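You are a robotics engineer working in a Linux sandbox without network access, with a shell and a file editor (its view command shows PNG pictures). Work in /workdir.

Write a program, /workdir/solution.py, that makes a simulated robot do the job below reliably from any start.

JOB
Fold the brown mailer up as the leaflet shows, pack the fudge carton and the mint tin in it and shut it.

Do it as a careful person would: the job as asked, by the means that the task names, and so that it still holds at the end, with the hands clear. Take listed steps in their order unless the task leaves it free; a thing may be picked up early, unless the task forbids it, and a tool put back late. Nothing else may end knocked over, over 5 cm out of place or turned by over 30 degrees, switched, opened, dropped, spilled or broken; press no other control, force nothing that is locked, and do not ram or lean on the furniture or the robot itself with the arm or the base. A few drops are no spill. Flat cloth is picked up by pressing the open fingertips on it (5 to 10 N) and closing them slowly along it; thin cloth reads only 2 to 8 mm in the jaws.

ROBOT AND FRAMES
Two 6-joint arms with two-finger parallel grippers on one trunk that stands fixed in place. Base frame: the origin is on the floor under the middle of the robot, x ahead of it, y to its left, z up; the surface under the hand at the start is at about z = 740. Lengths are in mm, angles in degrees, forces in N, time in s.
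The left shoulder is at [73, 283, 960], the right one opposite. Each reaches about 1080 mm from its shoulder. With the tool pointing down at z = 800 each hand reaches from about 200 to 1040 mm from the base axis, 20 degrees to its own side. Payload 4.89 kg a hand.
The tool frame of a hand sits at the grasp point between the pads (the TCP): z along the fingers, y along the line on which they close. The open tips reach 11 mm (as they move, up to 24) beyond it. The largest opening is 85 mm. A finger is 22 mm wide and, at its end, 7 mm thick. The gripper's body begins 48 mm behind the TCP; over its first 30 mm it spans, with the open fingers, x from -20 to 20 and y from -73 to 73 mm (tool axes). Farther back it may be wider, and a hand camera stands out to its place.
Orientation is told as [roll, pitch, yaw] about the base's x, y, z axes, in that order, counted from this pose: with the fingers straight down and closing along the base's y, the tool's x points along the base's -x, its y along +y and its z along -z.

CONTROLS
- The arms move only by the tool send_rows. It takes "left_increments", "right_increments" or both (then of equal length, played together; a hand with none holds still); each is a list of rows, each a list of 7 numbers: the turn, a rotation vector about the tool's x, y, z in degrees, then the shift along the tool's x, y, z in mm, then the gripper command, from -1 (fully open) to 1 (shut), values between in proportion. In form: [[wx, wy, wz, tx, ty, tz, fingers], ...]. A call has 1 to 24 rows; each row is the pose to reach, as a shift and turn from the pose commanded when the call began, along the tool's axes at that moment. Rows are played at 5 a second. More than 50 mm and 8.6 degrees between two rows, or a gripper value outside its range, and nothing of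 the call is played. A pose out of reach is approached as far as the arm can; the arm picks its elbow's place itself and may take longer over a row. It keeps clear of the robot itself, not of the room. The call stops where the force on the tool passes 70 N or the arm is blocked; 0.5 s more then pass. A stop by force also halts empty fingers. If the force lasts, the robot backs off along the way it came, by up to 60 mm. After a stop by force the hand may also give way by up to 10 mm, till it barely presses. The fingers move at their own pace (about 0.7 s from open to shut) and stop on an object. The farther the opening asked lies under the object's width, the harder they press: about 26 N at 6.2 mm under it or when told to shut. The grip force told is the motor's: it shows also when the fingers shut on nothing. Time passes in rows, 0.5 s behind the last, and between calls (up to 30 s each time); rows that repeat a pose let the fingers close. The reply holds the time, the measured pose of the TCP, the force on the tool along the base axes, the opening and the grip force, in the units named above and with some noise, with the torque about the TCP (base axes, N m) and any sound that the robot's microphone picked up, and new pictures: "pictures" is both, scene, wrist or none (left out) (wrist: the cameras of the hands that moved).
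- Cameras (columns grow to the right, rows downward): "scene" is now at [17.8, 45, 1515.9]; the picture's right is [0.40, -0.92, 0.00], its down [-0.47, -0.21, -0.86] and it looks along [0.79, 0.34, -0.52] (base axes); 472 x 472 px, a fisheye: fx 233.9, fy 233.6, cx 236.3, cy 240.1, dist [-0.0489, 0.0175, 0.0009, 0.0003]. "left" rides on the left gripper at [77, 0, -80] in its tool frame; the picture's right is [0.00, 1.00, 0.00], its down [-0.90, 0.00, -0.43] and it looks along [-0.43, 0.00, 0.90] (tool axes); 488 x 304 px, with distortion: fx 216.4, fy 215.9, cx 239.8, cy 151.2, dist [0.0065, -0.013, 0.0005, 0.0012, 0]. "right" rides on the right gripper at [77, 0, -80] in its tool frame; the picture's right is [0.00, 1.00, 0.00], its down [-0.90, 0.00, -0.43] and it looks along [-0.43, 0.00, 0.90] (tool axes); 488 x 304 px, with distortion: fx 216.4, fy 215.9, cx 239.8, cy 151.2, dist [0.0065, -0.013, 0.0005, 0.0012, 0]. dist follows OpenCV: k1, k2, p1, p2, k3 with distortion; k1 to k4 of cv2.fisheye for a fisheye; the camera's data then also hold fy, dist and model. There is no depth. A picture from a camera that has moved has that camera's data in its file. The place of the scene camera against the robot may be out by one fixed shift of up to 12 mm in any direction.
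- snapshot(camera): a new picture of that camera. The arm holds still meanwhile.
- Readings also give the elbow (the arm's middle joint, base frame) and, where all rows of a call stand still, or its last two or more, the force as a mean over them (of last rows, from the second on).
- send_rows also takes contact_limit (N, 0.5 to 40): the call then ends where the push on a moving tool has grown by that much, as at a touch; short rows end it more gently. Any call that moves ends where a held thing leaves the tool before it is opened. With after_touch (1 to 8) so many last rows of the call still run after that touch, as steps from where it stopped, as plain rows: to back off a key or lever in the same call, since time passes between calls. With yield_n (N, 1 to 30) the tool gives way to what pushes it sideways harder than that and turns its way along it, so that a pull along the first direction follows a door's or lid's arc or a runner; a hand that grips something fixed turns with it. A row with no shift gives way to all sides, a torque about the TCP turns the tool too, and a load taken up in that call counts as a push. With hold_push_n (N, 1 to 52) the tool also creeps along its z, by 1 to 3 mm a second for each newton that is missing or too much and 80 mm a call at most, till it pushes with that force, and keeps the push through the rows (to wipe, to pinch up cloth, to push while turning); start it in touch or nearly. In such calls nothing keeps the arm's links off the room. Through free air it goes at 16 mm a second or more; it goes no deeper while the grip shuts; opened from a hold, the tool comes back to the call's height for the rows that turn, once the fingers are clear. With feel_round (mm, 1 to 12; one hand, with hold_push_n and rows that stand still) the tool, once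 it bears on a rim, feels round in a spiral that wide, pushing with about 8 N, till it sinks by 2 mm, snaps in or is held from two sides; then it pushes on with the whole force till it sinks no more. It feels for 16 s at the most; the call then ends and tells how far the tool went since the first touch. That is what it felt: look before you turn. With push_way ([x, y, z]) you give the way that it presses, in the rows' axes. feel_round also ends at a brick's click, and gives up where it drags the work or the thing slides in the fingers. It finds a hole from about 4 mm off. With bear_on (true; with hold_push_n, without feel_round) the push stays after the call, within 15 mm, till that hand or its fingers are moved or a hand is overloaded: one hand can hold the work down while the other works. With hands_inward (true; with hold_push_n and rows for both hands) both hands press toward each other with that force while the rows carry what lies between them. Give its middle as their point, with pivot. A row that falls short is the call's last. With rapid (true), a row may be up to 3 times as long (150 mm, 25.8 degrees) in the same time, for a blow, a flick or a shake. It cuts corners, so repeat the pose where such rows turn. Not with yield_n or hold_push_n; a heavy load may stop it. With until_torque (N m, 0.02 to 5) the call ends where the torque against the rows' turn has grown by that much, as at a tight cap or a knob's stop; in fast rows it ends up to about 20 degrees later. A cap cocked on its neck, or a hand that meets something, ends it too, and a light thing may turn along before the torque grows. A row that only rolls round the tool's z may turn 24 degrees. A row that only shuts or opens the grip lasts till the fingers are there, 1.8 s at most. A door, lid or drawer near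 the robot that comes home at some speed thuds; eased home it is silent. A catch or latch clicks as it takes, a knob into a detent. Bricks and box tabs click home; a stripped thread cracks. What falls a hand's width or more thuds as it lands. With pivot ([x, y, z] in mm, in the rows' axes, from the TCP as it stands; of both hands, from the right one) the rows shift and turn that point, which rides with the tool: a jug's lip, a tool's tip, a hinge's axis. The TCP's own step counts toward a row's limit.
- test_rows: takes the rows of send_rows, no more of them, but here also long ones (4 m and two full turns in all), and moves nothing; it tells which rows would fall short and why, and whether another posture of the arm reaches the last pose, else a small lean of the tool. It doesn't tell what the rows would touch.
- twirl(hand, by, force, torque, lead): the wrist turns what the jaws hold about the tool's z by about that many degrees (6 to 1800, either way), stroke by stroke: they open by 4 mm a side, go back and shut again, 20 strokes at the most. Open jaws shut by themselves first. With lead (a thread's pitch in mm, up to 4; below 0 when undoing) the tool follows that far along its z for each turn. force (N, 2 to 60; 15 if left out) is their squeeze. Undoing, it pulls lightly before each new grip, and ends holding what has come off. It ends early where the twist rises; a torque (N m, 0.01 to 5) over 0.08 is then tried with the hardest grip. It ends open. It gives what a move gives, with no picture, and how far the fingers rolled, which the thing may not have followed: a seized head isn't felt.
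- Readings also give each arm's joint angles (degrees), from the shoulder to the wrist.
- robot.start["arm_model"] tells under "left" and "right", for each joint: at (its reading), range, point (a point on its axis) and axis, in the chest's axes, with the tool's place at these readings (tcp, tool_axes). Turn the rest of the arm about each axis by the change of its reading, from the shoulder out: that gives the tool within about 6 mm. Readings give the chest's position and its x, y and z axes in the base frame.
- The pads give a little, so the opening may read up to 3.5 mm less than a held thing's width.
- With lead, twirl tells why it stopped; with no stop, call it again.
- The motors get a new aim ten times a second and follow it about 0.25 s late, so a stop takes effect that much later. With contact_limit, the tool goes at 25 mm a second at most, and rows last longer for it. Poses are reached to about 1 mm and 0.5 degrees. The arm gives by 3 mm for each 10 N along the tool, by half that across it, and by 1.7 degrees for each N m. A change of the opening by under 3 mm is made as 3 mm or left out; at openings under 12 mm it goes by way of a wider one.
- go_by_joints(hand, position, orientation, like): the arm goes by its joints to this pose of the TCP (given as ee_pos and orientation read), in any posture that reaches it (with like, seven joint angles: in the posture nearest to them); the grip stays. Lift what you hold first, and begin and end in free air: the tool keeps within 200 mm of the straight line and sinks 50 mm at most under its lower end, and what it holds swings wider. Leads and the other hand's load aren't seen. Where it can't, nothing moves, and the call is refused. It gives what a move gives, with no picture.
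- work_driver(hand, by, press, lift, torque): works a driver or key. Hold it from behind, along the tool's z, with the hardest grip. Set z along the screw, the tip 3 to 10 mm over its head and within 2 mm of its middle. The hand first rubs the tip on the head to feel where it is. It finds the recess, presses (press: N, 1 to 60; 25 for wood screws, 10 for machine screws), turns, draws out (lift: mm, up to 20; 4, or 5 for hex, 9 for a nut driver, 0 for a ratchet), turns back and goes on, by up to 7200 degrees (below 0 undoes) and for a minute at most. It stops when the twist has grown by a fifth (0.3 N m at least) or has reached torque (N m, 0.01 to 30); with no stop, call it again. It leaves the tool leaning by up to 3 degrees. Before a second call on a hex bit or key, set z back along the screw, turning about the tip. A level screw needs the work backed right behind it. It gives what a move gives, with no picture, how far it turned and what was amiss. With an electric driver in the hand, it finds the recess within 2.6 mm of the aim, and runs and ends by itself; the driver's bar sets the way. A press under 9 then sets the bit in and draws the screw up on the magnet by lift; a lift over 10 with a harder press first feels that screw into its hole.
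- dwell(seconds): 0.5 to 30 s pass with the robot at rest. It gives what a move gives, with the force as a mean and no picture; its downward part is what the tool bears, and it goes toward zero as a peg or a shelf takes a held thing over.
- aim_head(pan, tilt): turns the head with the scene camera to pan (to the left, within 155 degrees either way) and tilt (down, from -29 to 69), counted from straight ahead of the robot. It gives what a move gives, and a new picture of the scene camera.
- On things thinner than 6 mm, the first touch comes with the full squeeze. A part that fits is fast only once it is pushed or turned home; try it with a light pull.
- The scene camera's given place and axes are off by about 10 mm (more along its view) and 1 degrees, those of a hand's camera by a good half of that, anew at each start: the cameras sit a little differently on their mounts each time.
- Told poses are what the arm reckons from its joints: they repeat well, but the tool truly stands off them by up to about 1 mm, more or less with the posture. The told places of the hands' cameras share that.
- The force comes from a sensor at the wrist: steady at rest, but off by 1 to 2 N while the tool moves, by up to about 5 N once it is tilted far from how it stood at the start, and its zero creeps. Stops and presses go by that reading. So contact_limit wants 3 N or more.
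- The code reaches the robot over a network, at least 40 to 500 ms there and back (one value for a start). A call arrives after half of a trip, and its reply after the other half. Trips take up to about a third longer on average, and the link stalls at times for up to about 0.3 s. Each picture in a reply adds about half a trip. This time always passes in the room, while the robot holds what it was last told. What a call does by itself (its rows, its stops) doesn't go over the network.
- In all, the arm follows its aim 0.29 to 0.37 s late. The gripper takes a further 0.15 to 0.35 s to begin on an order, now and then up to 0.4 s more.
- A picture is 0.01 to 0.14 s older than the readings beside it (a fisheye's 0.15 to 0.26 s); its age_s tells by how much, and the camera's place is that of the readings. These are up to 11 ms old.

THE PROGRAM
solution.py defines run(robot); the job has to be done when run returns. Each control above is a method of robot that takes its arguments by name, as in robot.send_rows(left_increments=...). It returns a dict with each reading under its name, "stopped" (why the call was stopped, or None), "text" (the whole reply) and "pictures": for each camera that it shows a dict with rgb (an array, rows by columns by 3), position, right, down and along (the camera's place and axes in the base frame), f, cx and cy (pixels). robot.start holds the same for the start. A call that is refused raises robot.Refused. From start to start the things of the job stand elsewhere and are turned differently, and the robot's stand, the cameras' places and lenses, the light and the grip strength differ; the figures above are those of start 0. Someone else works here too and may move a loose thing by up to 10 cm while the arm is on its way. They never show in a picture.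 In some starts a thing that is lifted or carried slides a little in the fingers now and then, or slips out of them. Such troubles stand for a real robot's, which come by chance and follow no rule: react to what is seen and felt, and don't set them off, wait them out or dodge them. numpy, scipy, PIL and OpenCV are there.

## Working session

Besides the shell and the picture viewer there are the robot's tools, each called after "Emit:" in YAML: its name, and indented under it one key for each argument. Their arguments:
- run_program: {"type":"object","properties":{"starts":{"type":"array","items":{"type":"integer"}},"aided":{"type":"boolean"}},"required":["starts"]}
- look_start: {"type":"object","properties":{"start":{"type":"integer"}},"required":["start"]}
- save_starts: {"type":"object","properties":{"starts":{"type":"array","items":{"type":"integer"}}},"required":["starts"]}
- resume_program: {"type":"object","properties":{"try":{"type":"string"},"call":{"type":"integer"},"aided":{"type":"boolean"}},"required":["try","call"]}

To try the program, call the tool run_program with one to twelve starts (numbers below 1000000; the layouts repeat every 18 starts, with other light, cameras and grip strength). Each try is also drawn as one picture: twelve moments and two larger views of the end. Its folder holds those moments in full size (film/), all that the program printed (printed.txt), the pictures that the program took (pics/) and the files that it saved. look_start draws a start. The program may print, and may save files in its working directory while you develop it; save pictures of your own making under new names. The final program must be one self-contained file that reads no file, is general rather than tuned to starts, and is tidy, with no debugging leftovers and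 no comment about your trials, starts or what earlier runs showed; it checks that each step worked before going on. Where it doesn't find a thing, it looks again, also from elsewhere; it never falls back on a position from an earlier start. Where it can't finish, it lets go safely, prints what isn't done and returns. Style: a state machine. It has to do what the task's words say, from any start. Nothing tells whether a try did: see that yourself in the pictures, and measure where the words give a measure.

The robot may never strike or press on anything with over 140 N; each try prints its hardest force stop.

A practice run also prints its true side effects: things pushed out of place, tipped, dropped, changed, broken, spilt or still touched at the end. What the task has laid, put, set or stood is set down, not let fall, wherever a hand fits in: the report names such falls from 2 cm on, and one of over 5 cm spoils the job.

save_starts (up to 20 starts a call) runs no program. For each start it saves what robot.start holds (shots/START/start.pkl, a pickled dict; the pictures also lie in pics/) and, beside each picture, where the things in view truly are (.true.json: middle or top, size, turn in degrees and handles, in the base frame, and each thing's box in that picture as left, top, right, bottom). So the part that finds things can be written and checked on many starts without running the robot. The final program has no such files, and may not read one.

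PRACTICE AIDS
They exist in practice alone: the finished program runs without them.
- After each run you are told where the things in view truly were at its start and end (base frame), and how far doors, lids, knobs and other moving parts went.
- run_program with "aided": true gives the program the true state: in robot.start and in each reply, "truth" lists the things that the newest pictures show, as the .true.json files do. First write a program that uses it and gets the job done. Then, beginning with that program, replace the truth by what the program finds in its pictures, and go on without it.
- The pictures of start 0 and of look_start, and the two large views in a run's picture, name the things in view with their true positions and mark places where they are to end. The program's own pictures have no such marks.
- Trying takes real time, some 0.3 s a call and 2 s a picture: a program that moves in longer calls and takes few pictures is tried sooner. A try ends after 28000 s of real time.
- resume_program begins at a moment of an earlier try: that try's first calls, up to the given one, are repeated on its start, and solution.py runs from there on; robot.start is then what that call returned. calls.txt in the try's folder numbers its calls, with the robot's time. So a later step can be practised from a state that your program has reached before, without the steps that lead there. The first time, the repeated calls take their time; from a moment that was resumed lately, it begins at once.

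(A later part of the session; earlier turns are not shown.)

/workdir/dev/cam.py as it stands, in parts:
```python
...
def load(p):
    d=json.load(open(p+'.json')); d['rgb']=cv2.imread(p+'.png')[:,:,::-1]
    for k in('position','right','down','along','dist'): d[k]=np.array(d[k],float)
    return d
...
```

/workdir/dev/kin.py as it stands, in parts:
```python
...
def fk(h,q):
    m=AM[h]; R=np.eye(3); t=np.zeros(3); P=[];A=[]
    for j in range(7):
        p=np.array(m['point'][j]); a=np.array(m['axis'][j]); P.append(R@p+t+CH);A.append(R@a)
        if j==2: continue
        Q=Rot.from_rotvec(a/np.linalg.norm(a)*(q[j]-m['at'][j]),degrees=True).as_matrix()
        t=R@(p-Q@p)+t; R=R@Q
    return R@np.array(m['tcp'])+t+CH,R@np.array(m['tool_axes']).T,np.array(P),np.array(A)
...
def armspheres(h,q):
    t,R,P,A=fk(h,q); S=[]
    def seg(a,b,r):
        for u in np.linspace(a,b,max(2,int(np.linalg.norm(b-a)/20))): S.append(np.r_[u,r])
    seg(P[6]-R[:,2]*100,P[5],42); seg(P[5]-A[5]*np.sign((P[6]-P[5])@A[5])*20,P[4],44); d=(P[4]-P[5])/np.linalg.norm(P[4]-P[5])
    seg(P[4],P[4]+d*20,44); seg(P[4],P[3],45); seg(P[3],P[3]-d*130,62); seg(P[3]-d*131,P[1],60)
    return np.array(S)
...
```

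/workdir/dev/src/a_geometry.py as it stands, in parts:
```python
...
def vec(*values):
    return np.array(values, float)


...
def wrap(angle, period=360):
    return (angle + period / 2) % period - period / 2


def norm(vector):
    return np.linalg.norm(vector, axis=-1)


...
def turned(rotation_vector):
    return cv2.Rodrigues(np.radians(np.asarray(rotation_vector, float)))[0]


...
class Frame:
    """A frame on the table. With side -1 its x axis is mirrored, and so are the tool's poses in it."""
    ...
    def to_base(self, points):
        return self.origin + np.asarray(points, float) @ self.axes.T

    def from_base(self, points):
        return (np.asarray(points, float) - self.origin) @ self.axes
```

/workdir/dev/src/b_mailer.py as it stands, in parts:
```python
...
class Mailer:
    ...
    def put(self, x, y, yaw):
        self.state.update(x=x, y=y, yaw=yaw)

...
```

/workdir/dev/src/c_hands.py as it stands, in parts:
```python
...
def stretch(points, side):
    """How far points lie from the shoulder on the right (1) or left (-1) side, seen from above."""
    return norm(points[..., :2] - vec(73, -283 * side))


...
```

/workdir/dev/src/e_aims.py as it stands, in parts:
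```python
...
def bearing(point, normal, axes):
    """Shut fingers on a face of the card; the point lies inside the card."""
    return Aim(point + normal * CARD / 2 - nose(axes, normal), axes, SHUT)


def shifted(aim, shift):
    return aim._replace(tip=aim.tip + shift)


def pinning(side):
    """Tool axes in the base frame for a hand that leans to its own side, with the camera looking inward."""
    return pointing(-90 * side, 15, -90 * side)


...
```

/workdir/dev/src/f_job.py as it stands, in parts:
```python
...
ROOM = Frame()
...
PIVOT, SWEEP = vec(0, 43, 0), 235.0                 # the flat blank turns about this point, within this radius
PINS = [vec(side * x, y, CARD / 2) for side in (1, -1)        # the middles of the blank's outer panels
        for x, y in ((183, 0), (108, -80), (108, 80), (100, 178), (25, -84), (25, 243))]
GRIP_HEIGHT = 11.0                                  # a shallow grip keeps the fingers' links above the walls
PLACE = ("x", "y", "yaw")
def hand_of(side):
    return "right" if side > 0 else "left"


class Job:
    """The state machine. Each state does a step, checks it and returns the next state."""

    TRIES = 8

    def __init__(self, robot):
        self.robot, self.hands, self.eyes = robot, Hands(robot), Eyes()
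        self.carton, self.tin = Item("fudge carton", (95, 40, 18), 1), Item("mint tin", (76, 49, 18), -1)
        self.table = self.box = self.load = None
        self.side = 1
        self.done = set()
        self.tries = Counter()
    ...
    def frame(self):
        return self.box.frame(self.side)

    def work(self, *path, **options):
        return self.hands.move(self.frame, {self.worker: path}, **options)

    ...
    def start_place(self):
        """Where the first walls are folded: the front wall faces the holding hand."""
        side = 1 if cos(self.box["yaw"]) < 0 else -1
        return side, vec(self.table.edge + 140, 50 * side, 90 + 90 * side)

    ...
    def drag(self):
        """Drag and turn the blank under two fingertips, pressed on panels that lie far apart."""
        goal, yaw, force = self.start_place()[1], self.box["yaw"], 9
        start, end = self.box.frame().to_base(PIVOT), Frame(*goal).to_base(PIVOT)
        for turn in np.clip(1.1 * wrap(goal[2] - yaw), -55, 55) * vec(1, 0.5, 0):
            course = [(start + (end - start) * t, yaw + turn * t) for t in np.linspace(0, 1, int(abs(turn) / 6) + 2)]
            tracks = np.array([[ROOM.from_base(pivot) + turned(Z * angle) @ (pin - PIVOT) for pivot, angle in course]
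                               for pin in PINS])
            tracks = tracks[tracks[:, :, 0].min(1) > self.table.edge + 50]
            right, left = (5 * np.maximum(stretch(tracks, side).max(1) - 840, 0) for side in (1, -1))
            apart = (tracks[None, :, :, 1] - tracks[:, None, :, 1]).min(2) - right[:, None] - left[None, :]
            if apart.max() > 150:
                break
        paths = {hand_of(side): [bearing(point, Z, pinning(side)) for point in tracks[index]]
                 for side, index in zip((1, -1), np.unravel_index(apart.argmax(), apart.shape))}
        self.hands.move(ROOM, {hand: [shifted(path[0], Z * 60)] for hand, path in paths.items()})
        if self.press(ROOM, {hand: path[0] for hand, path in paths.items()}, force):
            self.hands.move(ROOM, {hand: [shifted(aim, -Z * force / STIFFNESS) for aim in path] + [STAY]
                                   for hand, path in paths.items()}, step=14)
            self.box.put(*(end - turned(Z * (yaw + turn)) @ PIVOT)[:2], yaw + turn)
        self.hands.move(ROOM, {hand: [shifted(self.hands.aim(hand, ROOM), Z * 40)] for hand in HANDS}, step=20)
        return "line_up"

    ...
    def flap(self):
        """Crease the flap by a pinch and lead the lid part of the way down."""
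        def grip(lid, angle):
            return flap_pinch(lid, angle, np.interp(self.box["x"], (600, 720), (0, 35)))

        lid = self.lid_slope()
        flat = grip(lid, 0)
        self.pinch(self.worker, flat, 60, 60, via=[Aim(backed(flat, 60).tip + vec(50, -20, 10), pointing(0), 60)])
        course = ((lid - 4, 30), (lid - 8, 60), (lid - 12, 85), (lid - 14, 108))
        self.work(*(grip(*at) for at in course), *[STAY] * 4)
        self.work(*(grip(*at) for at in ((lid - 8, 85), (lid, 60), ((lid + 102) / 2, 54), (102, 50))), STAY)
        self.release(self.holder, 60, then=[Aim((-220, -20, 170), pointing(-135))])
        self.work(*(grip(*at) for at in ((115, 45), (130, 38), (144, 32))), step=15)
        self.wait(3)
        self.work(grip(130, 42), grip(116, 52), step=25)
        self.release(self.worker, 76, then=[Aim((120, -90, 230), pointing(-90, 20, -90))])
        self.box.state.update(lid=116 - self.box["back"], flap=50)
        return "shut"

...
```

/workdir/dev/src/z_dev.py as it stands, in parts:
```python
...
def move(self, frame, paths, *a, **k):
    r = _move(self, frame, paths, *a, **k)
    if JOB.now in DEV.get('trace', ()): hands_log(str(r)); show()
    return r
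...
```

Emit:
run_program:
  starts: [2]
  aided: true

```text
start 2: the program ran to its end; ended at 49 s after 47 calls; force stops 0; side effects: none; picture: runs/043_start2/film.png
truly, at the start (base frame, mm): brown mailer middle [709.0, -18.0, 741.0], turned 43.0 degrees; fudge carton middle [732.0, 358.0, 749.0], turned 117.0 degrees; brown mailer inside top [706.0, -15.0, 743.0], turned 43.0 degrees; mint tin middle [936.0, -340.0, 749.0], turned 154.0 degrees; brown mailer tuck flap middle [545.0, 161.0, 741.0], turned to -0.0 degrees (shut 90.0, open 0.0); brown mailer right lid wing middle [670.0, 171.0, 741.0], turned to 0.0 degrees (shut 90.0, open 0.0); brown mailer lid middle [597.0, 104.0, 741.0], turned to -0.0 degrees (shut 90.0, open 0.0); brown mailer right back ear middle [734.0, 116.0, 741.0], turned to 0.0 degrees (shut 90.0, open 0.0); brown mailer back wall middle [653.0, 43.0, 741.0], turned to -0.0 degrees (shut 90.0, open 0.0); brown mailer left lid wing middle [524.0, 37.0, 741.0], turned to 0.0 degrees (shut 90.0, open 0.0); brown mailer right outer wall middle [796.0, 61.0, 741.0], turned to -0.0 degrees (shut 90.0, open 0.0); brown mailer right inner wall middle [844.0, 105.0, 741.0], turned to 0.0 degrees (shut 90.0, open 0.0); brown mailer left back ear middle [574.0, -31.0, 741.0], turned to 0.0 degrees (shut 90.0, open 0.0); brown mailer left outer wall middle [622.0, -98.0, 741.0], turned to -0.0 degrees (shut 90.0, open 0.0); brown mailer right front ear middle [845.0, -5.0, 741.0], turned to -0.0 degrees (shut 90.0, open 0.0)
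truly, at the end (base frame, mm): brown mailer middle [699.0, -49.0, 742.0], turned 2.0 degrees; fudge carton middle [732.0, 358.0, 749.0], turned 117.0 degrees; brown mailer inside top [699.0, -45.0, 743.0], turned 2.0 degrees; mint tin middle [936.0, -340.0, 749.0], turned 154.0 degrees; brown mailer lid middle [694.0, 116.0, 742.0], turned to 0.0 degrees (shut 90.0, open 0.0); brown mailer front wall middle [702.0, -132.0, 741.0], turned to 0.0 degrees (shut 90.0, open 0.0); brown mailer back wall middle [696.0, 35.0, 742.0], turned to -0.0 degrees (shut 90.0, open 0.0); brown mailer tuck flap middle [691.0, 195.0, 741.0], turned to -0.0 degrees (shut 90.0, open 0.0); brown mailer right lid wing middle [792.0, 120.0, 742.0], turned to 0.0 degrees (shut 90.0, open 0.0); brown mailer left lid wing middle [595.0, 114.0, 742.0], turned to 0.0 degrees (shut 90.0, open 0.0); brown mailer left front ear middle [593.0, -135.0, 742.0], turned to 0.0 degrees (shut 90.0, open 0.0); brown mailer right front ear middle [810.0, -127.0, 742.0], turned to 0.0 degrees (shut 90.0, open 0.0); brown mailer right back ear middle [805.0, 37.0, 742.0], turned to 0.0 degrees (shut 90.0, open 0.0); brown mailer left back ear middle [588.0, 30.0, 742.0], turned to 0.0 degrees (shut 90.0, open 0.0); brown mailer left outer wall middle [581.0, -53.0, 742.0], turned to 0.0 degrees (shut 90.0, open 0.0); brown mailer right outer wall middle [817.0, -45.0, 742.0], turned to 0.0 degrees (shut 90.0, open 0.0)
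truly, parts that move: brown mailer tuck flap turns from 90 (shut) to 0 (open) degrees: -0 at the start, -0 to -0 on the way, -0 at the end; brown mailer right lid wing turns from 90 (shut) to 0 (open) degrees: 0 at the start, -0.2 to 0 on the way, 0 at the end; brown mailer lid turns from 90 (shut) to 0 (open) degrees: -0 at the start, -0 to -0 on the way, 0 at the end; brown mailer right back ear turns from 90 (shut) to 0 (open) degrees: 0 at the start, 0 to 0 on the way, 0 at the end; brown mailer back wall turns from 90 (shut) to 0 (open) degrees: -0 at the start, -0 to -0 on the way, -0 at the end; brown mailer left lid wing turns from 90 (shut) to 0 (open) degrees: 0 at the start, 0 to 0 on the way, 0 at the end; brown mailer right outer wall turns from 90 (shut) to 0 (open) degrees: -0 at the start, -0 to -0 on the way, 0 at the end; brown mailer right inner wall turns from 90 (shut) to 0 (open) degrees: 0 at the start, 0 to 0 on the way, 0 at the end
== survey +1 call 0 t=0
== clear_table +1 call 2 t=4
== line_up +1 call 2 t=4
  T[6] look d[0. 0.] -0.4 t0
== drag -1 call 6 t=8
43 l[ 95.  172.8   6.1] F[-2.7 -0.4 13.1] r[-20.1 -78.6   5.7] F[-2.3  0.1  9.7]
38 l[ 99.3 170.7   5.8] F[-6.1  1.5 13.5] r[-22.4 -77.1   5.7] F[3.1 1.6 7. ]
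34 l[103.  167.3   6. ] F[-5.9  1.2 12.7] r[-25.6 -76.2   5.6] F[1.8 2.3 8.2]
29 l[106.9 163.9   6. ] F[-4.7  3.2 13. ] r[-28.7 -75.8   5.7] F[2.4 1.7 7.7]
26 l[112.4 159.8   6.1] F[-5.8  2.7 13.1] r[-32.3 -74.5   5.7] F[3.1 1.5 7.9]
21 l[116.1 156.7   6. ] F[-5.1  3.9 12.9] r[-35.9 -73.9   5.7] F[2.4 1.5 7.7]
16 l[119.5 153.9   5.9] F[-4.6  3.  11.9] r[-38.  -73.7   5.9] F[ 3.4 -1.5  8.6]
12 l[124.7 150.    6.1] F[-3.3  3.9 11.1] r[-40.8 -72.9   5.8] F[3.7 0.5 8.5]
9 l[134.2 141.2   3.5] F[-3.2  3.3  7.8] r[-42.7 -71.6   5.5] F[ 3.7 -0.6  8.3]
== line_up -1 call 28 t=31
  T[32] look d[-1.  3.] 13.4 t0
== drag -1 call 32 t=33
9 l[ 24.1 236.    6.2] F[-2.8  0.1 12.6] r[-24.1 -76.8   5.5] F[-1.6 -0.1 10.8]
6 l[ 28.7 235.1   6.1] F[-6.4  1.6 13.2] r[-25.9 -77.1   5.7] F[3.7 0.  9.6]
2 l[ 35.7 233.5   6.1] F[-5.5  1.5 12.7] r[-29.1 -76.3   5.8] F[ 3.6 -1.3  9.1]
== line_up -1 call 42 t=45
  T[46] look d[-1.7  1. ] 2.6 t0
END call 46 t 47.3
  T[47] end d[0. 0.] 0.0 t0
```

```bash
cd /workdir/dev; cat > /workdir/solution.py <<'E'
def run(robot):
    s=robot.start
    for k in s:
        if k.startswith('right') or k.startswith('chest'): print(k,s[k])
    r=robot.aim_head(pan=-20,tilt=69)
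E
sed -n 318,325p ../runs/042_start9/calls.txt
```

```text
318 756.3 s send_rows
319 760.8 s send_rows
320 763.4 s send_rows
321 767.5 s send_rows
322 769.7 s send_rows
323 771.5 s send_rows
324 773.8 s send_rows
325 774.0 s snapshot
```

Emit:
resume_program:
  try: "042_start9"
  call: 322

```text
start 9: the program ran to its end; ended at 771 s after 1 calls; force stops 0; side effects: gran mailer flap is still touched; picture: runs/044_start9/film.png
truly, at the start (base frame, mm): brown mailer middle [673.0, -46.0, 741.0], turned 109.0 degrees; fudge carton middle [621.0, 363.0, 749.0], turned 117.0 degrees; brown mailer inside top [669.0, -47.0, 743.0], turned 109.0 degrees; mint tin middle [639.0, -426.0, 749.0], turned -175.0 degrees; brown mailer left lid wing middle [547.0, -193.0, 741.0], turned to 0.0 degrees (shut 90.0, open 0.0); brown mailer tuck flap middle [442.0, -124.0, 741.0], turned to -0.0 degrees (shut 90.0, open 0.0); brown mailer left back ear middle [630.0, -175.0, 741.0], turned to 0.0 degrees (shut 90.0, open 0.0); brown mailer lid middle [516.0, -99.0, 741.0], turned to -0.0 degrees (shut 90.0, open 0.0); brown mailer back wall middle [593.0, -73.0, 741.0], turned to -0.0 degrees (shut 90.0, open 0.0); brown mailer right inner wall middle [614.0, 127.0, 741.0], turned to 0.0 degrees (shut 90.0, open 0.0); brown mailer right wall top middle [624.0, 97.0, 741.0], turned to 0.0 degrees (shut 90.0, open 0.0); brown mailer left outer wall middle [711.0, -158.0, 741.0], turned to -0.0 degrees (shut 90.0, open 0.0); brown mailer left wall top middle [721.0, -189.0, 741.0], turned to 0.0 degrees (shut 90.0, open 0.0); brown mailer left inner wall middle [732.0, -219.0, 741.0], turned to 0.0 degrees (shut 90.0, open 0.0); brown mailer right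 back ear middle [560.0, 30.0, 741.0], turned to 0.0 degrees (shut 90.0, open 0.0); brown mailer right outer wall middle [635.0, 66.0, 741.0], turned to -0.0 degrees (shut 90.0, open 0.0)
truly, at the end (base frame, mm): brown mailer middle [617.0, 2.0, 741.0], turned -90.0 degrees; fudge carton middle [648.0, 2.0, 752.0], turned 91.0 degrees; brown mailer inside top [621.0, 2.0, 743.0], turned -90.0 degrees; mint tin middle [597.0, 1.0, 752.0], turned 90.0 degrees; brown mailer tuck flap middle [566.0, 1.0, 873.0], turned to 37.3 degrees (shut 90.0, open 0.0); brown mailer lid middle [631.0, 2.0, 836.0], turned to 46.6 degrees (shut 90.0, open 0.0); brown mailer right lid wing middle [616.0, -73.0, 820.0], turned to 95.2 degrees (shut 90.0, open 0.0); brown mailer front wall middle [563.0, 1.0, 771.0], turned to 89.9 degrees (shut 90.0, open 0.0); brown mailer right wall top middle [618.0, -84.0, 801.0], turned to 87.1 degrees (shut 90.0, open 0.0); brown mailer right front ear middle [587.0, -84.0, 770.0], turned to 89.5 degrees (shut 90.0, open 0.0); brown mailer right inner wall middle [618.0, -80.0, 772.0], turned to 92.2 degrees (shut 90.0, open 0.0); brown mailer right outer wall middle [618.0, -87.0, 771.0], turned to 89.5 degrees (shut 90.0, open 0.0); brown mailer left lid wing middle [615.0, 77.0, 820.0], turned to 93.2 degrees (shut 90.0, open 0.0); brown mailer left wall top middle [616.0, 87.0, 800.0], turned to 91.0 degrees (shut 90.0, open 0.0); brown mailer right back ear middle [647.0, -83.0, 769.0], turned to 89.5 degrees (shut 90.0, open 0.0); brown mailer left front ear middle [586.0, 87.0, 770.0], turned to 89.5 degrees (shut 90.0, open 0.0)
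truly, parts that move: brown mailer left lid wing turns from 90 (shut) to 0 (open) degrees: 0 at the start, 0 to 160.5 on the way, 93.2 at the end; brown mailer tuck flap turns from 90 (shut) to 0 (open) degrees: -0 at the start, -0.8 to 105.4 on the way, 37.3 at the end; brown mailer left back ear turns from 90 (shut) to 0 (open) degrees: 0 at the start, -14.2 to 167.7 on the way, 89.5 at the end; brown mailer lid turns from 90 (shut) to 0 (open) degrees: -0 at the start, -17.9 to 46.8 on the way, 46.6 at the end; brown mailer back wall turns from 90 (shut) to 0 (open) degrees: -0 at the start, -0 to 142.9 on the way, 91.3 at the end; brown mailer right inner wall turns from 90 (shut) to 0 (open) degrees: 0 at the start, 0 to 119.7 on the way, 92.2 at the end; brown mailer right wall top turns from 90 (shut) to 0 (open) degrees: 0 at the start, -0.1 to 89.9 on the way, 87.1 at the end; brown mailer left outer wall turns from 90 (shut) to 0 (open) degrees: -0 at the start, -0 to 90.5 on the way, 89.9 at the end
right_ee_pos [543.2, -29.6, 874.3]
right_orientation [-84.9, -0.4, 95.6]
right_contact_force [-5.7, -1.2, -1.2]
right_moment [-0.01, -0.55, 0.13]
right_finger_gap 2.9
right_grasp_force 21.1
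right_joint angles [38.7, 58.0, 0.0, 114.9, 256.7, 122.9, -86.2]
right_elbow [337.1, -189.0, 1184.9]
right joints allow a turn about the tool's z of [260.0, -80.0]
chest position [-0.7, -0.1, 959.8]
chest axes [[1.0, 0.0, 0.001], [0.0, 1.0, 0.0001], [-0.001, -0.0001, 1.0]]
```

```bash
cd /workdir/dev; python3 - <<'E'
import kin,numpy as np
t,R,P,A=kin.fk('right',[38.7, 58.0, 0.0, 114.9, 256.7, 122.9, -86.2]); print(t.round(),P.round(),A.round(2))
t,R,P,A=kin.fk('right',[43.0, 61.0, 0,108.0, 254.0, 133.0, -86.0]); print(t.round(),P.round())
E
ls ../runs/044_start9/pics; python3 -c "
from PIL import Image;import glob
f=sorted(glob.glob('/workdir/runs/044_start9/pics/*scene.png'))[-1]; Image.open(f).resize((900,900),Image.LANCZOS).save('/tmp/a.png')"
```

```text
[544. -29. 874.] [[  60. -420.  960.]
 [ -26. -312.  960.]
 [ -26. -312.  960.]
 [ 337. -189. 1185.]
 [ 375. -159.  796.]
 [ 295.  -60.  796.]
 [ 403.  -43.  887.]] [[ 0.    0.    1.  ]
 [-0.63  0.78  0.  ]
 [ 0.    0.    0.  ]
 [-0.63  0.78  0.  ]
 [ 0.63 -0.78 -0.  ]
 [-0.08 -0.07 -0.99]
 [ 0.99  0.1  -0.09]]
[543. -12. 865.] [[  60. -420.  960.]
 [ -34. -319.  960.]
 [ -34. -319.  960.]
 [ 327. -161. 1166.]
 [ 382. -110.  781.]
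 [ 295.  -18.  781.]
 [ 401.  -12.  874.]]
374_scene.json
374_scene.png
```

View /tmp/a.png

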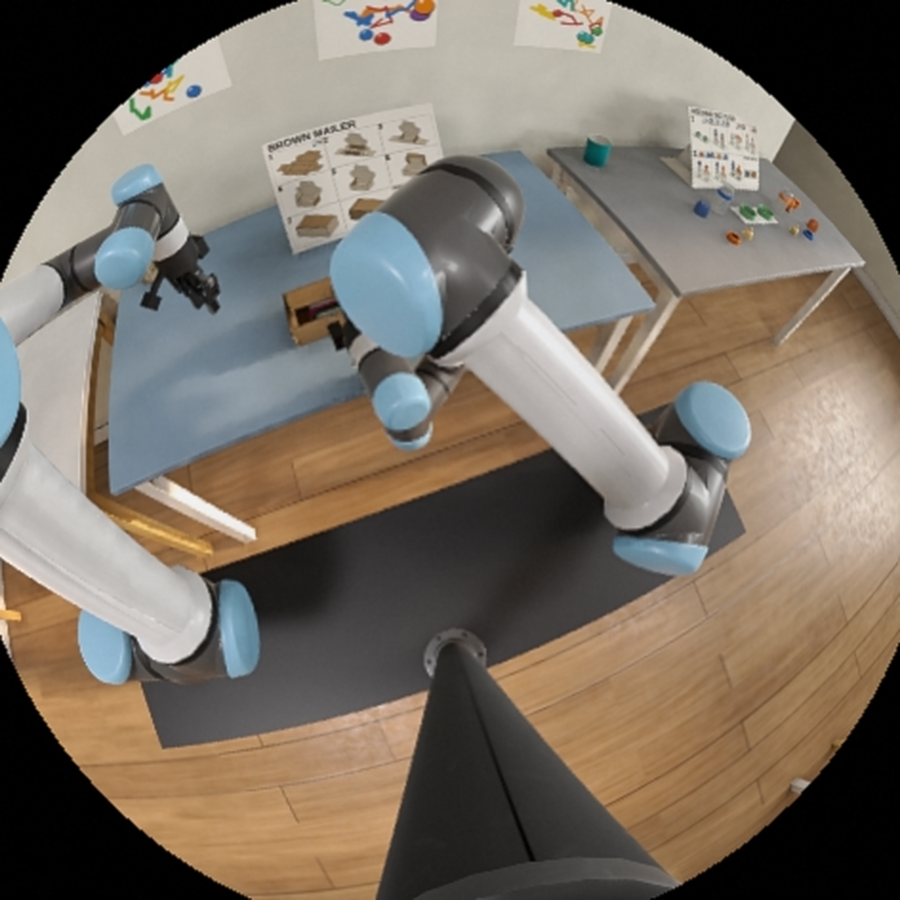

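```bash
cd /workdir/dev; python3 - <<'E'
p='src/f_job.py'; s=open(p).read()
a=s.index("        goal, yaw, force = self.start_place()[1], self.box[\"yaw\"], 9")
b=s.index("        self.hands.move(ROOM, {hand: [shifted(path[0], Z * 60)]")
s=s[:a]+'''        goal, yaw, force = self.start_place()[1], self.box["yaw"], 9
        start = self.box.frame().to_base(PIVOT)
        way, whole_turn = Frame(*goal).to_base(PIVOT) - start, 1.2 * wrap(goal[2] - yaw)
        for turn in whole_turn * vec(1, 0.4, 0):
            share = STROKE / max(STROKE, np.hypot(norm(way), 200 * np.radians(turn)))
            tracks = np.array([[ROOM.from_base(start + way * t) + turned(Z * (yaw + turn * t)) @ (pin - PIVOT)
                                for t in np.linspace(0, share, 6)] for pin in PINS])
            tracks -= SLIP / 2 * (tracks[:, -1:] - tracks[:, :1])
            tracks = tracks[tracks[:, :, 0].min(1) > self.table.edge + 50]
            right, left = (5 * np.maximum(stretch(tracks, side).max(1) - 840, 0) for side in (1, -1))
            apart = (tracks[None, :, :, 1] - tracks[:, None, :, 1]).min(2) - right[:, None] - left[None, :]
            if apart.max() > 150:
                break
        paths = {hand_of(side): [bearing(point, Z, pinning(side)) for point in tracks[index]]
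                 for side, index in zip((1, -1), np.unravel_index(apart.argmax(), apart.shape))}
'''+s[b:]
s=s.replace('''            self.box.put(*(end - turned(Z * (yaw + turn)) @ PIVOT)[:2], yaw + turn)
''','''            yaw += turn * share * (1 - SLIP)
            self.box.put(*(start + way * share * (1 - SLIP) - turned(Z * yaw) @ PIVOT)[:2], yaw)
''')
s=s.replace('''GRIP_HEIGHT = 11.0 ''','''STROKE, SLIP = 100.0, 0.2                           # of a dragging fingertip: its longest way, the share lost
GRIP_HEIGHT = 11.0 ''')
s=s.replace("TRIES = 8","TRIES = 14")
s=s.replace("course = ((lid - 4, 30), (lid - 8, 60), (lid - 12, 85), (lid - 14, 108))","course = zip(np.linspace(lid, 64, 5)[1:], (30, 60, 85, 108))")
s=s.replace("((lid - 8, 85), (lid, 60), ((lid + 102) / 2, 54), (102, 50))","((70, 85), (80, 60), (91, 54), (102, 50))")
s=s.replace("((115, 45), (130, 38), (144, 32))","((115, 45), (128, 37), (138, 30))")
s=s.replace("self.work(grip(130, 42), grip(116, 52), step=25)","self.work(grip(126, 41), grip(113, 51), step=25)")
s=s.replace('lid=116 - self.box["back"], flap=50','lid=113 - self.box["back"], flap=50')
open(p,'w').write(s)
p='kin.py'; s=open(p).read()
s=s.replace("seg(P[4],P[4]+d*20,44);","seg(P[4]-d*20,P[4]+d*20,58);")
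open(p,'w').write(s)
E
./bd; cat cam.py mont.py; ls ../runs/042_start16/*.pkl | wc -l
```

```text
import json,numpy as np,cv2
def load(p):
    d=json.load(open(p+'.json')); d['rgb']=cv2.imread(p+'.png')[:,:,::-1]
    for k in('position','right','down','along','dist'): d[k]=np.array(d[k],float)
    return d
def project(c,P):
    P=np.asarray(P,float); d=P-c['position']
    x,y,z=d@c['right'],d@c['down'],d@c['along']
    k=c['dist']
    if c['model']=='fisheye':
        r=np.hypot(x,y)+1e-9; t=np.arctan2(r,z); td=t*(1+k[0]*t**2+k[1]*t**4+k[2]*t**6+k[3]*t**8)
        u,v=x/r*td,y/r*td
    else:
        z=np.maximum(z,1e-3); a,b=np.clip(x/z,-2,2),np.clip(y/z,-2,2); r2=a*a+b*b; f=1+k[0]*r2+k[1]*r2**2
        u=a*f+2*k[2]*a*b+k[3]*(r2+2*a*a); v=b*f+k[2]*(r2+2*b*b)+2*k[3]*a*b
    return np.stack([u*c['f']+c['cx'],v*c['fy']+c['cy']],-1)
def ray(c,uv):
    uv=np.asarray(uv,float).reshape(-1,1,2); K=np.array([[c['f'],0,c['cx']],[0,c['fy'],c['cy']],[0,0,1]])
    n=(cv2.fisheye.undistortPoints(uv,K,c['dist']) if c['model']=='fisheye' else cv2.undistortPoints(uv,K,c['dist'])).reshape(-1,2)
    d=n[:,:1]*c['right']+n[:,1:]*c['down']+c['along']; return d/np.linalg.norm(d,axis=1,keepdims=True)
def onz(c,uv,z):
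    d=ray(c,uv); return c['position']+d*((z-c['position'][2])/d[:,2:])
def tri(cs,uvs):
    A=np.zeros((3,3));b=np.zeros(3)
    for c,uv in zip(cs,uvs):
        d=ray(c,uv)[0];M=np.eye(3)-np.outer(d,d);A+=M;b+=M@c['position']
    return np.linalg.solve(A,b)
def rect(c,o,ex,ey,w,h,s):
    X,Y=np.meshgrid(np.arange(int(w*s))/s,np.arange(int(h*s))/s)
    uv=project(c,np.array(o)+X[...,None]*np.array(ex)+Y[...,None]*np.array(ey)).astype(np.float32)
    return cv2.remap(np.ascontiguousarray(c['rgb']),uv[...,0],uv[...,1],cv2.INTER_CUBIC)
import sys,cv2,numpy as np
out=sys.argv[1]; cols=int(sys.argv[2]); sc=float(sys.argv[3]); fs=sys.argv[4:]
ims=[cv2.imread(f) for f in fs]
ims=[cv2.resize(i,None,fx=sc,fy=sc,interpolation=cv2.INTER_CUBIC if sc>1 else cv2.INTER_AREA) for i in ims]
h=max(i.shape[0] for i in ims); w=max(i.shape[1] for i in ims)
rows=(len(ims)+cols-1)//cols
W=np.zeros((h*rows,w*cols,3),np.uint8)
for k,i in enumerate(ims):
    y,x=h*(k//cols),w*(k%cols); W[y:y+i.shape[0],x:x+i.shape[1]]=i
    cv2.putText(W,fs[k].split('/')[-1][:-4],(x+3,y+14),0,0.45,(0,255,255),1)
cv2.imwrite(out,W)
72
```

Emit:
run_program:
  starts: [2,7]
  aided: true

```text
start 2: the program ran to its end; ended at 846 s after 335 calls; force stops 0; side effects: none; picture: runs/045_start2/film.png
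truly, at the start (base frame, mm): brown mailer middle [709.0, -18.0, 741.0], turned 43.0 degrees; fudge carton middle [732.0, 358.0, 749.0], turned 117.0 degrees; brown mailer inside top [706.0, -15.0, 743.0], turned 43.0 degrees; mint tin middle [936.0, -340.0, 749.0], turned 154.0 degrees; brown mailer tuck flap middle [545.0, 161.0, 741.0], turned to -0.0 degrees (shut 90.0, open 0.0); brown mailer right lid wing middle [670.0, 171.0, 741.0], turned to 0.0 degrees (shut 90.0, open 0.0); brown mailer lid middle [597.0, 104.0, 741.0], turned to -0.0 degrees (shut 90.0, open 0.0); brown mailer right back ear middle [734.0, 116.0, 741.0], turned to 0.0 degrees (shut 90.0, open 0.0); brown mailer back wall middle [653.0, 43.0, 741.0], turned to -0.0 degrees (shut 90.0, open 0.0); brown mailer left lid wing middle [524.0, 37.0, 741.0], turned to 0.0 degrees (shut 90.0, open 0.0); brown mailer right outer wall middle [796.0, 61.0, 741.0], turned to -0.0 degrees (shut 90.0, open 0.0); brown mailer right inner wall middle [844.0, 105.0, 741.0], turned to 0.0 degrees (shut 90.0, open 0.0); brown mailer left back ear middle [574.0, -31.0, 741.0], turned to 0.0 degrees (shut 90.0, open 0.0); brown mailer left outer wall middle [622.0, -98.0, 741.0], turned to -0.0 degrees (shut 90.0, open 0.0); brown mailer right front ear middle [845.0, -5.0, 741.0], turned to -0.0 degrees (shut 90.0, open 0.0)
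truly, at the end (base frame, mm): brown mailer middle [659.0, 0.0, 741.0], turned -90.0 degrees; fudge carton middle [691.0, 1.0, 752.0], turned 90.0 degrees; brown mailer inside top [663.0, 0.0, 743.0], turned -90.0 degrees; mint tin middle [639.0, 1.0, 752.0], turned 89.0 degrees
truly, parts that move: brown mailer tuck flap turns from 90 (shut) to 0 (open) degrees: -0 at the start, -0.8 to 109.4 on the way, 88.2 at the end; brown mailer right lid wing turns from 90 (shut) to 0 (open) degrees: 0 at the start, -0.6 to 162.7 on the way, 95.3 at the end; brown mailer lid turns from 90 (shut) to 0 (open) degrees: -0 at the start, -18.4 to 91.3 on the way, 91.3 at the end; brown mailer right back ear turns from 90 (shut) to 0 (open) degrees: 0 at the start, -15.1 to 165.7 on the way, 89.5 at the end; brown mailer back wall turns from 90 (shut) to 0 (open) degrees: -0 at the start, -0 to 143.3 on the way, 91.2 at the end; brown mailer left lid wing turns from 90 (shut) to 0 (open) degrees: 0 at the start, -0.1 to 164.8 on the way, 96.9 at the end; brown mailer right outer wall turns from 90 (shut) to 0 (open) degrees: -0 at the start, -0 to 90.5 on the way, 89.5 at the end; brown mailer right inner wall turns from 90 (shut) to 0 (open) degrees: 0 at the start, 0 to 102.1 on the way, 88.6 at the end
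FE=92 LBE=96 ba=81 RFE=92 li=-6 RBE=90
== outer_wall +1 call 128 t=312
  T[141] look d[-1. -0.] 0.0 t0 fr=88 LFE=92 LBE=96 ba=79 RFE=92 RI=16 li=-6
  T[147] look d[-1.  1.] 0.0 t0 fr=87 RFE=92 RO=49 RI=16 RR=43 RBE=88 ba=78 LFE=92 li=-6 LBE=96
== outer_wall -1 call 147 t=362
  T[160] look d[-1.  0.] 0.0 t1 fr=87 RFE=92 RO=48 RI=16 RR=43 RBE=88 ba=78 LI=20 LFE=92 li=-6
== inner_wall -1 call 160 t=401
   [174]  heard: click, click
  T[179] look d[0. 0.] 0.0 t2 fr=90 RFE=92 RO=48 RBE=88 RI=16 RR=43 li=-6 ba=88 LFE=90 LI=90
  T[185] look d[-1. -1.] -0.6 t2 li=-6 RFE=92 RI=16
== inner_wall +1 call 185 t=467
   [193]  heard: click, click
  T[198] look d[0. 0.] 0.0 t2 li=-6 RI=87
== pack_carton +1 call 199 t=512
  T[203] look d[-0. -1.] 0.0 t0 li=-6 ba=90 RI=87
  item[205] fudge carton [732.0, 358.0, 749.0] 117.0 0 moved [0. 0.]
  item[207] fudge carton [732.0, 358.0, 749.0] 117.0 0 moved [0. 0.]
== push_carton -1 call 215 t=544
  T[218] look d[0.1 5. ] 0.0 t0 li=-7 ba=89 RI=87 f[ 0.  0. 12.] 0
  item[219] fudge carton [658.0, 1.0, 752.0] 89.0 0 moved [0.  0.2]
  T[230] look d[-1.  0.] 0.0 t0 li=-7 ba=89 RI=87 f[ 0.3 33.  12. ] 0
  item[231] fudge carton [696.0, 0.0, 752.0] 89.0 0 moved [ 2.  -0.4]
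== pack_tin -1 call 232 t=575
  T[236] look d[0. 0.] 0.0 t0 li=-7 RI=87 ba=89 f[-0.7 33.  12. ] 0
  item[238] mint tin [936.0, -340.0, 749.0] 154.0 0 moved [0. 0.]
== pack_tin +1 call 243 t=596
  T[247] look d[0. 0.] 0.0 t0 li=-7 RI=87 ba=89 f[-0.7 33.  12. ] 0
  item[249] mint tin [832.0, -340.0, 749.0] 154.0 0 moved [0.9 0. ]
  item[251] mint tin [832.0, -340.0, 749.0] 154.0 0 moved [0. 0.]
  T[262] look d[0. 0.] 0.0 t0 li=-7 RI=87 ba=89 f[-0.7 33.  12. ] 0 m[ -0.6 -20.   12. ] 0
  item[263] mint tin [643.0, 1.0, 752.0] 89.0 0 moved [-1.   0.6]
== wing -1 call 264 t=636
  T[267] look d[0. 0.] 0.0 t0 li=-7 ba=89 f[-0.7 33.  12. ] 0 m[ -0.6 -20.   12. ] 0
  T[284] look d[0. 0.] 0.0 t0 ba=90 li=-6 LW=97 f[ 0. 33. 12.] 0 m[ -0. -20.  12.] 0
== wing +1 call 286 t=701
  T[289] look d[0. 0.] 0.0 t0 li=-6 LW=97 ba=90 f[ 0. 33. 12.] 0 m[ -0. -20.  12.] 0
  T[306] look d[0. 0.] 0.0 t0 LW=97 ba=90 li=-7 RW=95 f[ 0. 32. 12.] 0 m[ -0. -21.  12.] 0
== flap +1 call 306 t=758
== shut +1 call 316 t=792
  T[320] look d[0. 4.] -0.5 t0 RW=95 LW=97 fl=50 li=24 ba=90 f[ 0. 36. 12.] 0 m[ -0. -17.  12.] 0
  T[333] look d[ 0. -3.] 0.0 t0 RW=95 ba=91 LW=97 f[-1.3 29.  12. ] 0 m[ -0.8 -23.   12. ] -0
END call 334 t 845.3
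  T[335] end d[0. 0.] 0.5 t0 f[-1.3 32.  12. ] 0 m[ -0.8 -20.   12. ] -0

start 7: the program ran to its end; ended at 881 s after 355 calls; force stops 0; side effects: none; picture: runs/045_start7/film.png
truly, at the start (base frame, mm): brown mailer middle [623.0, -34.0, 741.0], turned -99.0 degrees; fudge carton middle [812.0, 267.0, 749.0], turned -116.0 degrees; brown mailer inside top [627.0, -34.0, 743.0], turned -99.0 degrees; mint tin middle [747.0, -263.0, 749.0], turned 22.0 degrees; brown mailer left front ear middle [559.0, 87.0, 741.0], turned to -0.0 degrees (shut 90.0, open 0.0); brown mailer left inner wall middle [652.0, 147.0, 741.0], turned to 0.0 degrees (shut 90.0, open 0.0); brown mailer left wall top middle [647.0, 115.0, 741.0], turned to 0.0 degrees (shut 90.0, open 0.0); brown mailer left outer wall middle [642.0, 83.0, 741.0], turned to -0.0 degrees (shut 90.0, open 0.0); brown mailer right inner wall middle [594.0, -214.0, 741.0], turned to 0.0 degrees (shut 90.0, open 0.0); brown mailer right back ear middle [687.0, -154.0, 741.0], turned to 0.0 degrees (shut 90.0, open 0.0); brown mailer right lid wing middle [771.0, -157.0, 741.0], turned to 0.0 degrees (shut 90.0, open 0.0); brown mailer right wall top middle [599.0, -183.0, 741.0], turned to 0.0 degrees (shut 90.0, open 0.0); brown mailer right outer wall middle [604.0, -150.0, 741.0], turned to -0.0 degrees (shut 90.0, open 0.0); brown mailer front wall middle [541.0, -20.0, 741.0], turned to 0.0 degrees (shut 90.0, open 0.0); brown mailer left back ear middle [721.0, 61.0, 741.0], turned to 0.0 degrees (shut 90.0, open 0.0); brown mailer right front ear middle [525.0, -128.0, 741.0], turned to -0.0 degrees (shut 90.0, open 0.0)
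truly, at the end (base frame, mm): brown mailer middle [621.0, -2.0, 741.0], turned -90.0 degrees; mint tin middle [603.0, 0.0, 752.0], turned -90.0 degrees
truly, parts that move: brown mailer left front ear turns from 90 (shut) to 0 (open) degrees: -0 at the start, -0 to 157.1 on the way, 89.5 at the end; brown mailer left inner wall turns from 90 (shut) to 0 (open) degrees: 0 at the start, 0 to 100.9 on the way, 87.5 at the end; brown mailer left wall top turns from 90 (shut) to 0 (open) degrees: 0 at the start, 0 to 97.7 on the way, 91.8 at the end; brown mailer left outer wall turns from 90 (shut) to 0 (open) degrees: -0 at the start, -0 to 90.5 on the way, 89.5 at the end; brown mailer right inner wall turns from 90 (shut) to 0 (open) degrees: 0 at the start, 0 to 114.6 on the way, 91.3 at the end; brown mailer right back ear turns from 90 (shut) to 0 (open) degrees: 0 at the start, -14.1 to 162.8 on the way, 89.5 at the end; brown mailer right lid wing turns from 90 (shut) to 0 (open) degrees: 0 at the start, -0.4 to 163.5 on the way, 96 at the end; brown mailer right wall top turns from 90 (shut) to 0 (open) degrees: 0 at the start, 0 to 90.7 on the way, 88 at the end
 T[153] look d[0. 0.] 0.0 t0 fr=87 RFE=92 RBE=96 ba=68 LFE=92 li=-6 LBE=98
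== straighten -1 call 153 t=346
  T[160] look d[1. 0.] 0.0 t0 fr=87 RFE=92 RBE=96 ba=80 LFE=92 li=-6 LBE=90
== outer_wall -1 call 160 t=363
  T[173] look d[0. 0.] 0.0 t1 fr=87 RFE=92 RBE=96 ba=80 LFE=92 LI=12 li=-6
  T[179] look d[0. 0.] -0.1 t1 fr=87 LFE=92 LO=48 LI=12 LR=46 LBE=88 ba=79 RFE=92 li=-6 RBE=96
== outer_wall +1 call 179 t=413
  T[192] look d[-1.  0.] 0.1 t1 fr=87 LFE=92 LO=48 LI=12 LR=46 LBE=88 ba=79 RFE=92 RI=16 li=-6
== inner_wall +1 call 192 t=452
   [206]  heard: click, click
  T[211] look d[0. 0.] 0.0 t2 fr=90 LFE=92 LO=48 LBE=88 LI=12 LR=46 ba=88 li=-6 RFE=90 RI=90
  T[217] look d[0. 0.] 0.0 t2 li=-6 LI=12
== inner_wall -1 call 217 t=519
   [225]  heard: click, click
  T[230] look d[0. 0.] 0.0 t2 li=-6 LI=87 LR=93
== pack_carton -1 call 231 t=564
  T[235] look d[ 0. -1.] 0.0 t0 li=-6 LR=93 LI=87 ba=89
  item[237] fudge carton [812.0, 267.0, 749.0] -116.0 0 moved [0. 0.]
  item[239] fudge carton [812.0, 267.0, 749.0] -116.0 0 moved [0. 0.]
== push_carton -1 call 247 t=598
  T[250] look d[-1.  5.] 0.0 t0 li=-8 LR=93 LI=87 ba=89 f[ 2. -0. 12.] -1
  item[251] fudge carton [619.0, 1.0, 752.0] 90.0 0 moved [-0.6 -1. ]
  T[262] look d[-0.  1.] -0.1 t0 li=-7 LR=93 LI=87 ba=89 f[ 0.3 33.  12. ] -1
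  item[263] fudge carton [657.0, 2.0, 752.0] 90.0 0 moved [ 2.  -0.3]
== pack_tin -1 call 264 t=630
  T[268] look d[0. 0.] 0.0 t0 li=-7 ba=89 LR=93 f[ 0.3 32.  12. ] -0
  item[270] mint tin [638.0, -375.0, 749.0] 0.0 0 moved [0. 0.]
  item[272] mint tin [638.0, -375.0, 749.0] 0.0 0 moved [0. 0.]
  T[283] look d[0. 0.] 0.0 t0 li=-7 ba=89 LR=93 f[ 0.3 32.  12. ] -0 m[ -0.1 -17.   12. ] -0
  item[284] mint tin [608.0, 2.0, 752.0] -90.0 0 moved [2.  0.2]
== wing -1 call 285 t=671
  T[288] look d[0. 0.] 0.0 t0 li=-7 LR=93 LI=87 ba=89 f[ 0.3 32.  12. ] -0 m[ -0.1 -17.   12. ] -0
  T[305] look d[-1. -0.] -0.5 t0 ba=90 li=-7 LI=87 LR=93 f[ 1. 33. 12.] 0 m[ -0. -17.  12.] -1
== wing +1 call 307 t=737
  T[310] look d[0. 0.] 0.0 t0 li=-7 ba=90 LR=93 LI=87 f[ 1. 33. 12.] 0 m[ -0. -17.  12.] 0
  T[327] look d[ 1. -0.] 0.0 t0 LR=93 LI=88 ba=90 li=-7 RW=96 f[ 2. 32. 12.] 0 m[  1. -17.  12.] 0
== flap +1 call 327 t=794
== shut +1 call 336 t=827
  T[340] look d[1. 4.] 0.0 t0 RW=96 fl=50 li=23 LI=88 ba=90 f[ 2. 36. 12.] 0 m[  1. -14.  12.] 0
  T[353] look d[ 1. -3.] 0.0 t0 RW=96 ba=91 LI=88 f[ 0. 29. 12.] 0 m[ -1. -21.  12.] 0
END call 354 t 880.1
  T[355] end d[0. 0.] 0.0 t0 m[ -2. -18.  12.] 0
```

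```bash
cd /workdir/dev; cat > lk.py <<'E'
import glob,pickle,numpy as np,cv2
def looks(run):
    return [pickle.load(open(f,'rb')) for f in sorted(glob.glob(f'/workdir/runs/{run}/look_*.pkl'))]
def mont(ims,cols,out='/tmp/a.png',sc=1):
    ims=[cv2.resize(i,None,fx=sc,fy=sc,interpolation=cv2.INTER_AREA if sc<1 else cv2.INTER_CUBIC) for i in ims]
    h=max(i.shape[0] for i in ims); w=max(i.shape[1] for i in ims); W=np.zeros((h*((len(ims)+cols-1)//cols),w*cols,3),np.uint8)
    for k,i in enumerate(ims): W[h*(k//cols):h*(k//cols)+i.shape[0],w*(k%cols):w*(k%cols)+i.shape[1]]=i
    cv2.imwrite(out,W[:,:,::-1])
def label(im,t):
    im=np.ascontiguousarray(im).astype(np.uint8).copy(); cv2.putText(im,t,(3,16),0,0.6,(255,255,0),2); return im
E
python3 - <<'E'
from lk import *
L=looks('045_start7'); ims=[]
for l in L:
    if l['kind']=='survey': continue
    for r,h in l['replies']: ims.append(label(r['pictures'][h]['rgb'],f"{l['n']} {l['state']} {h[0]} {l['kind'][0]}"))
print(len(ims)); r,h=L[5]['replies'][0]; print({k:v for k,v in r['pictures'][h].items() if k!='rgb'}, r.keys())
mont(ims[12:42],5,sc=.75); mont(ims[42:],5,'/tmp/b.png',sc=.75)
E
```

```text
54
{'position': array([ 651.2,  183.7, 1009.1]), 'right': array([ 1.0e+00, -2.0e-04,  5.6e-03]), 'down': array([-0.0037, -0.7607,  0.6491]), 'along': array([ 0.0041, -0.6491, -0.7607]), 'f': 216.4, 'cx': 239.8, 'cy': 151.2, 'fy': 215.9, 'dist': array([ 0.0065, -0.013 ,  0.0005,  0.0012,  0.    ]), 'model': 'radial', 'age_s': 0.032} dict_keys(['stopped', 'time', 'left_ee_pos', 'left_orientation', 'left_contact_force', 'left_moment', 'left_finger_gap', 'left_grasp_force', 'left_joint angles', 'left_elbow', 'right_ee_pos', 'right_orientation', 'right_contact_force', 'right_moment', 'right_finger_gap', 'right_grasp_force', 'right_joint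 angles', 'right_elbow', 'chest position', 'chest axes', 'head pan, tilt', 'pictures', 'arm_model', "left joints allow a turn about the tool's z of", "right joints allow a turn about the tool's z of", 'taken', 'left_mean force', 'right_mean force'])
```

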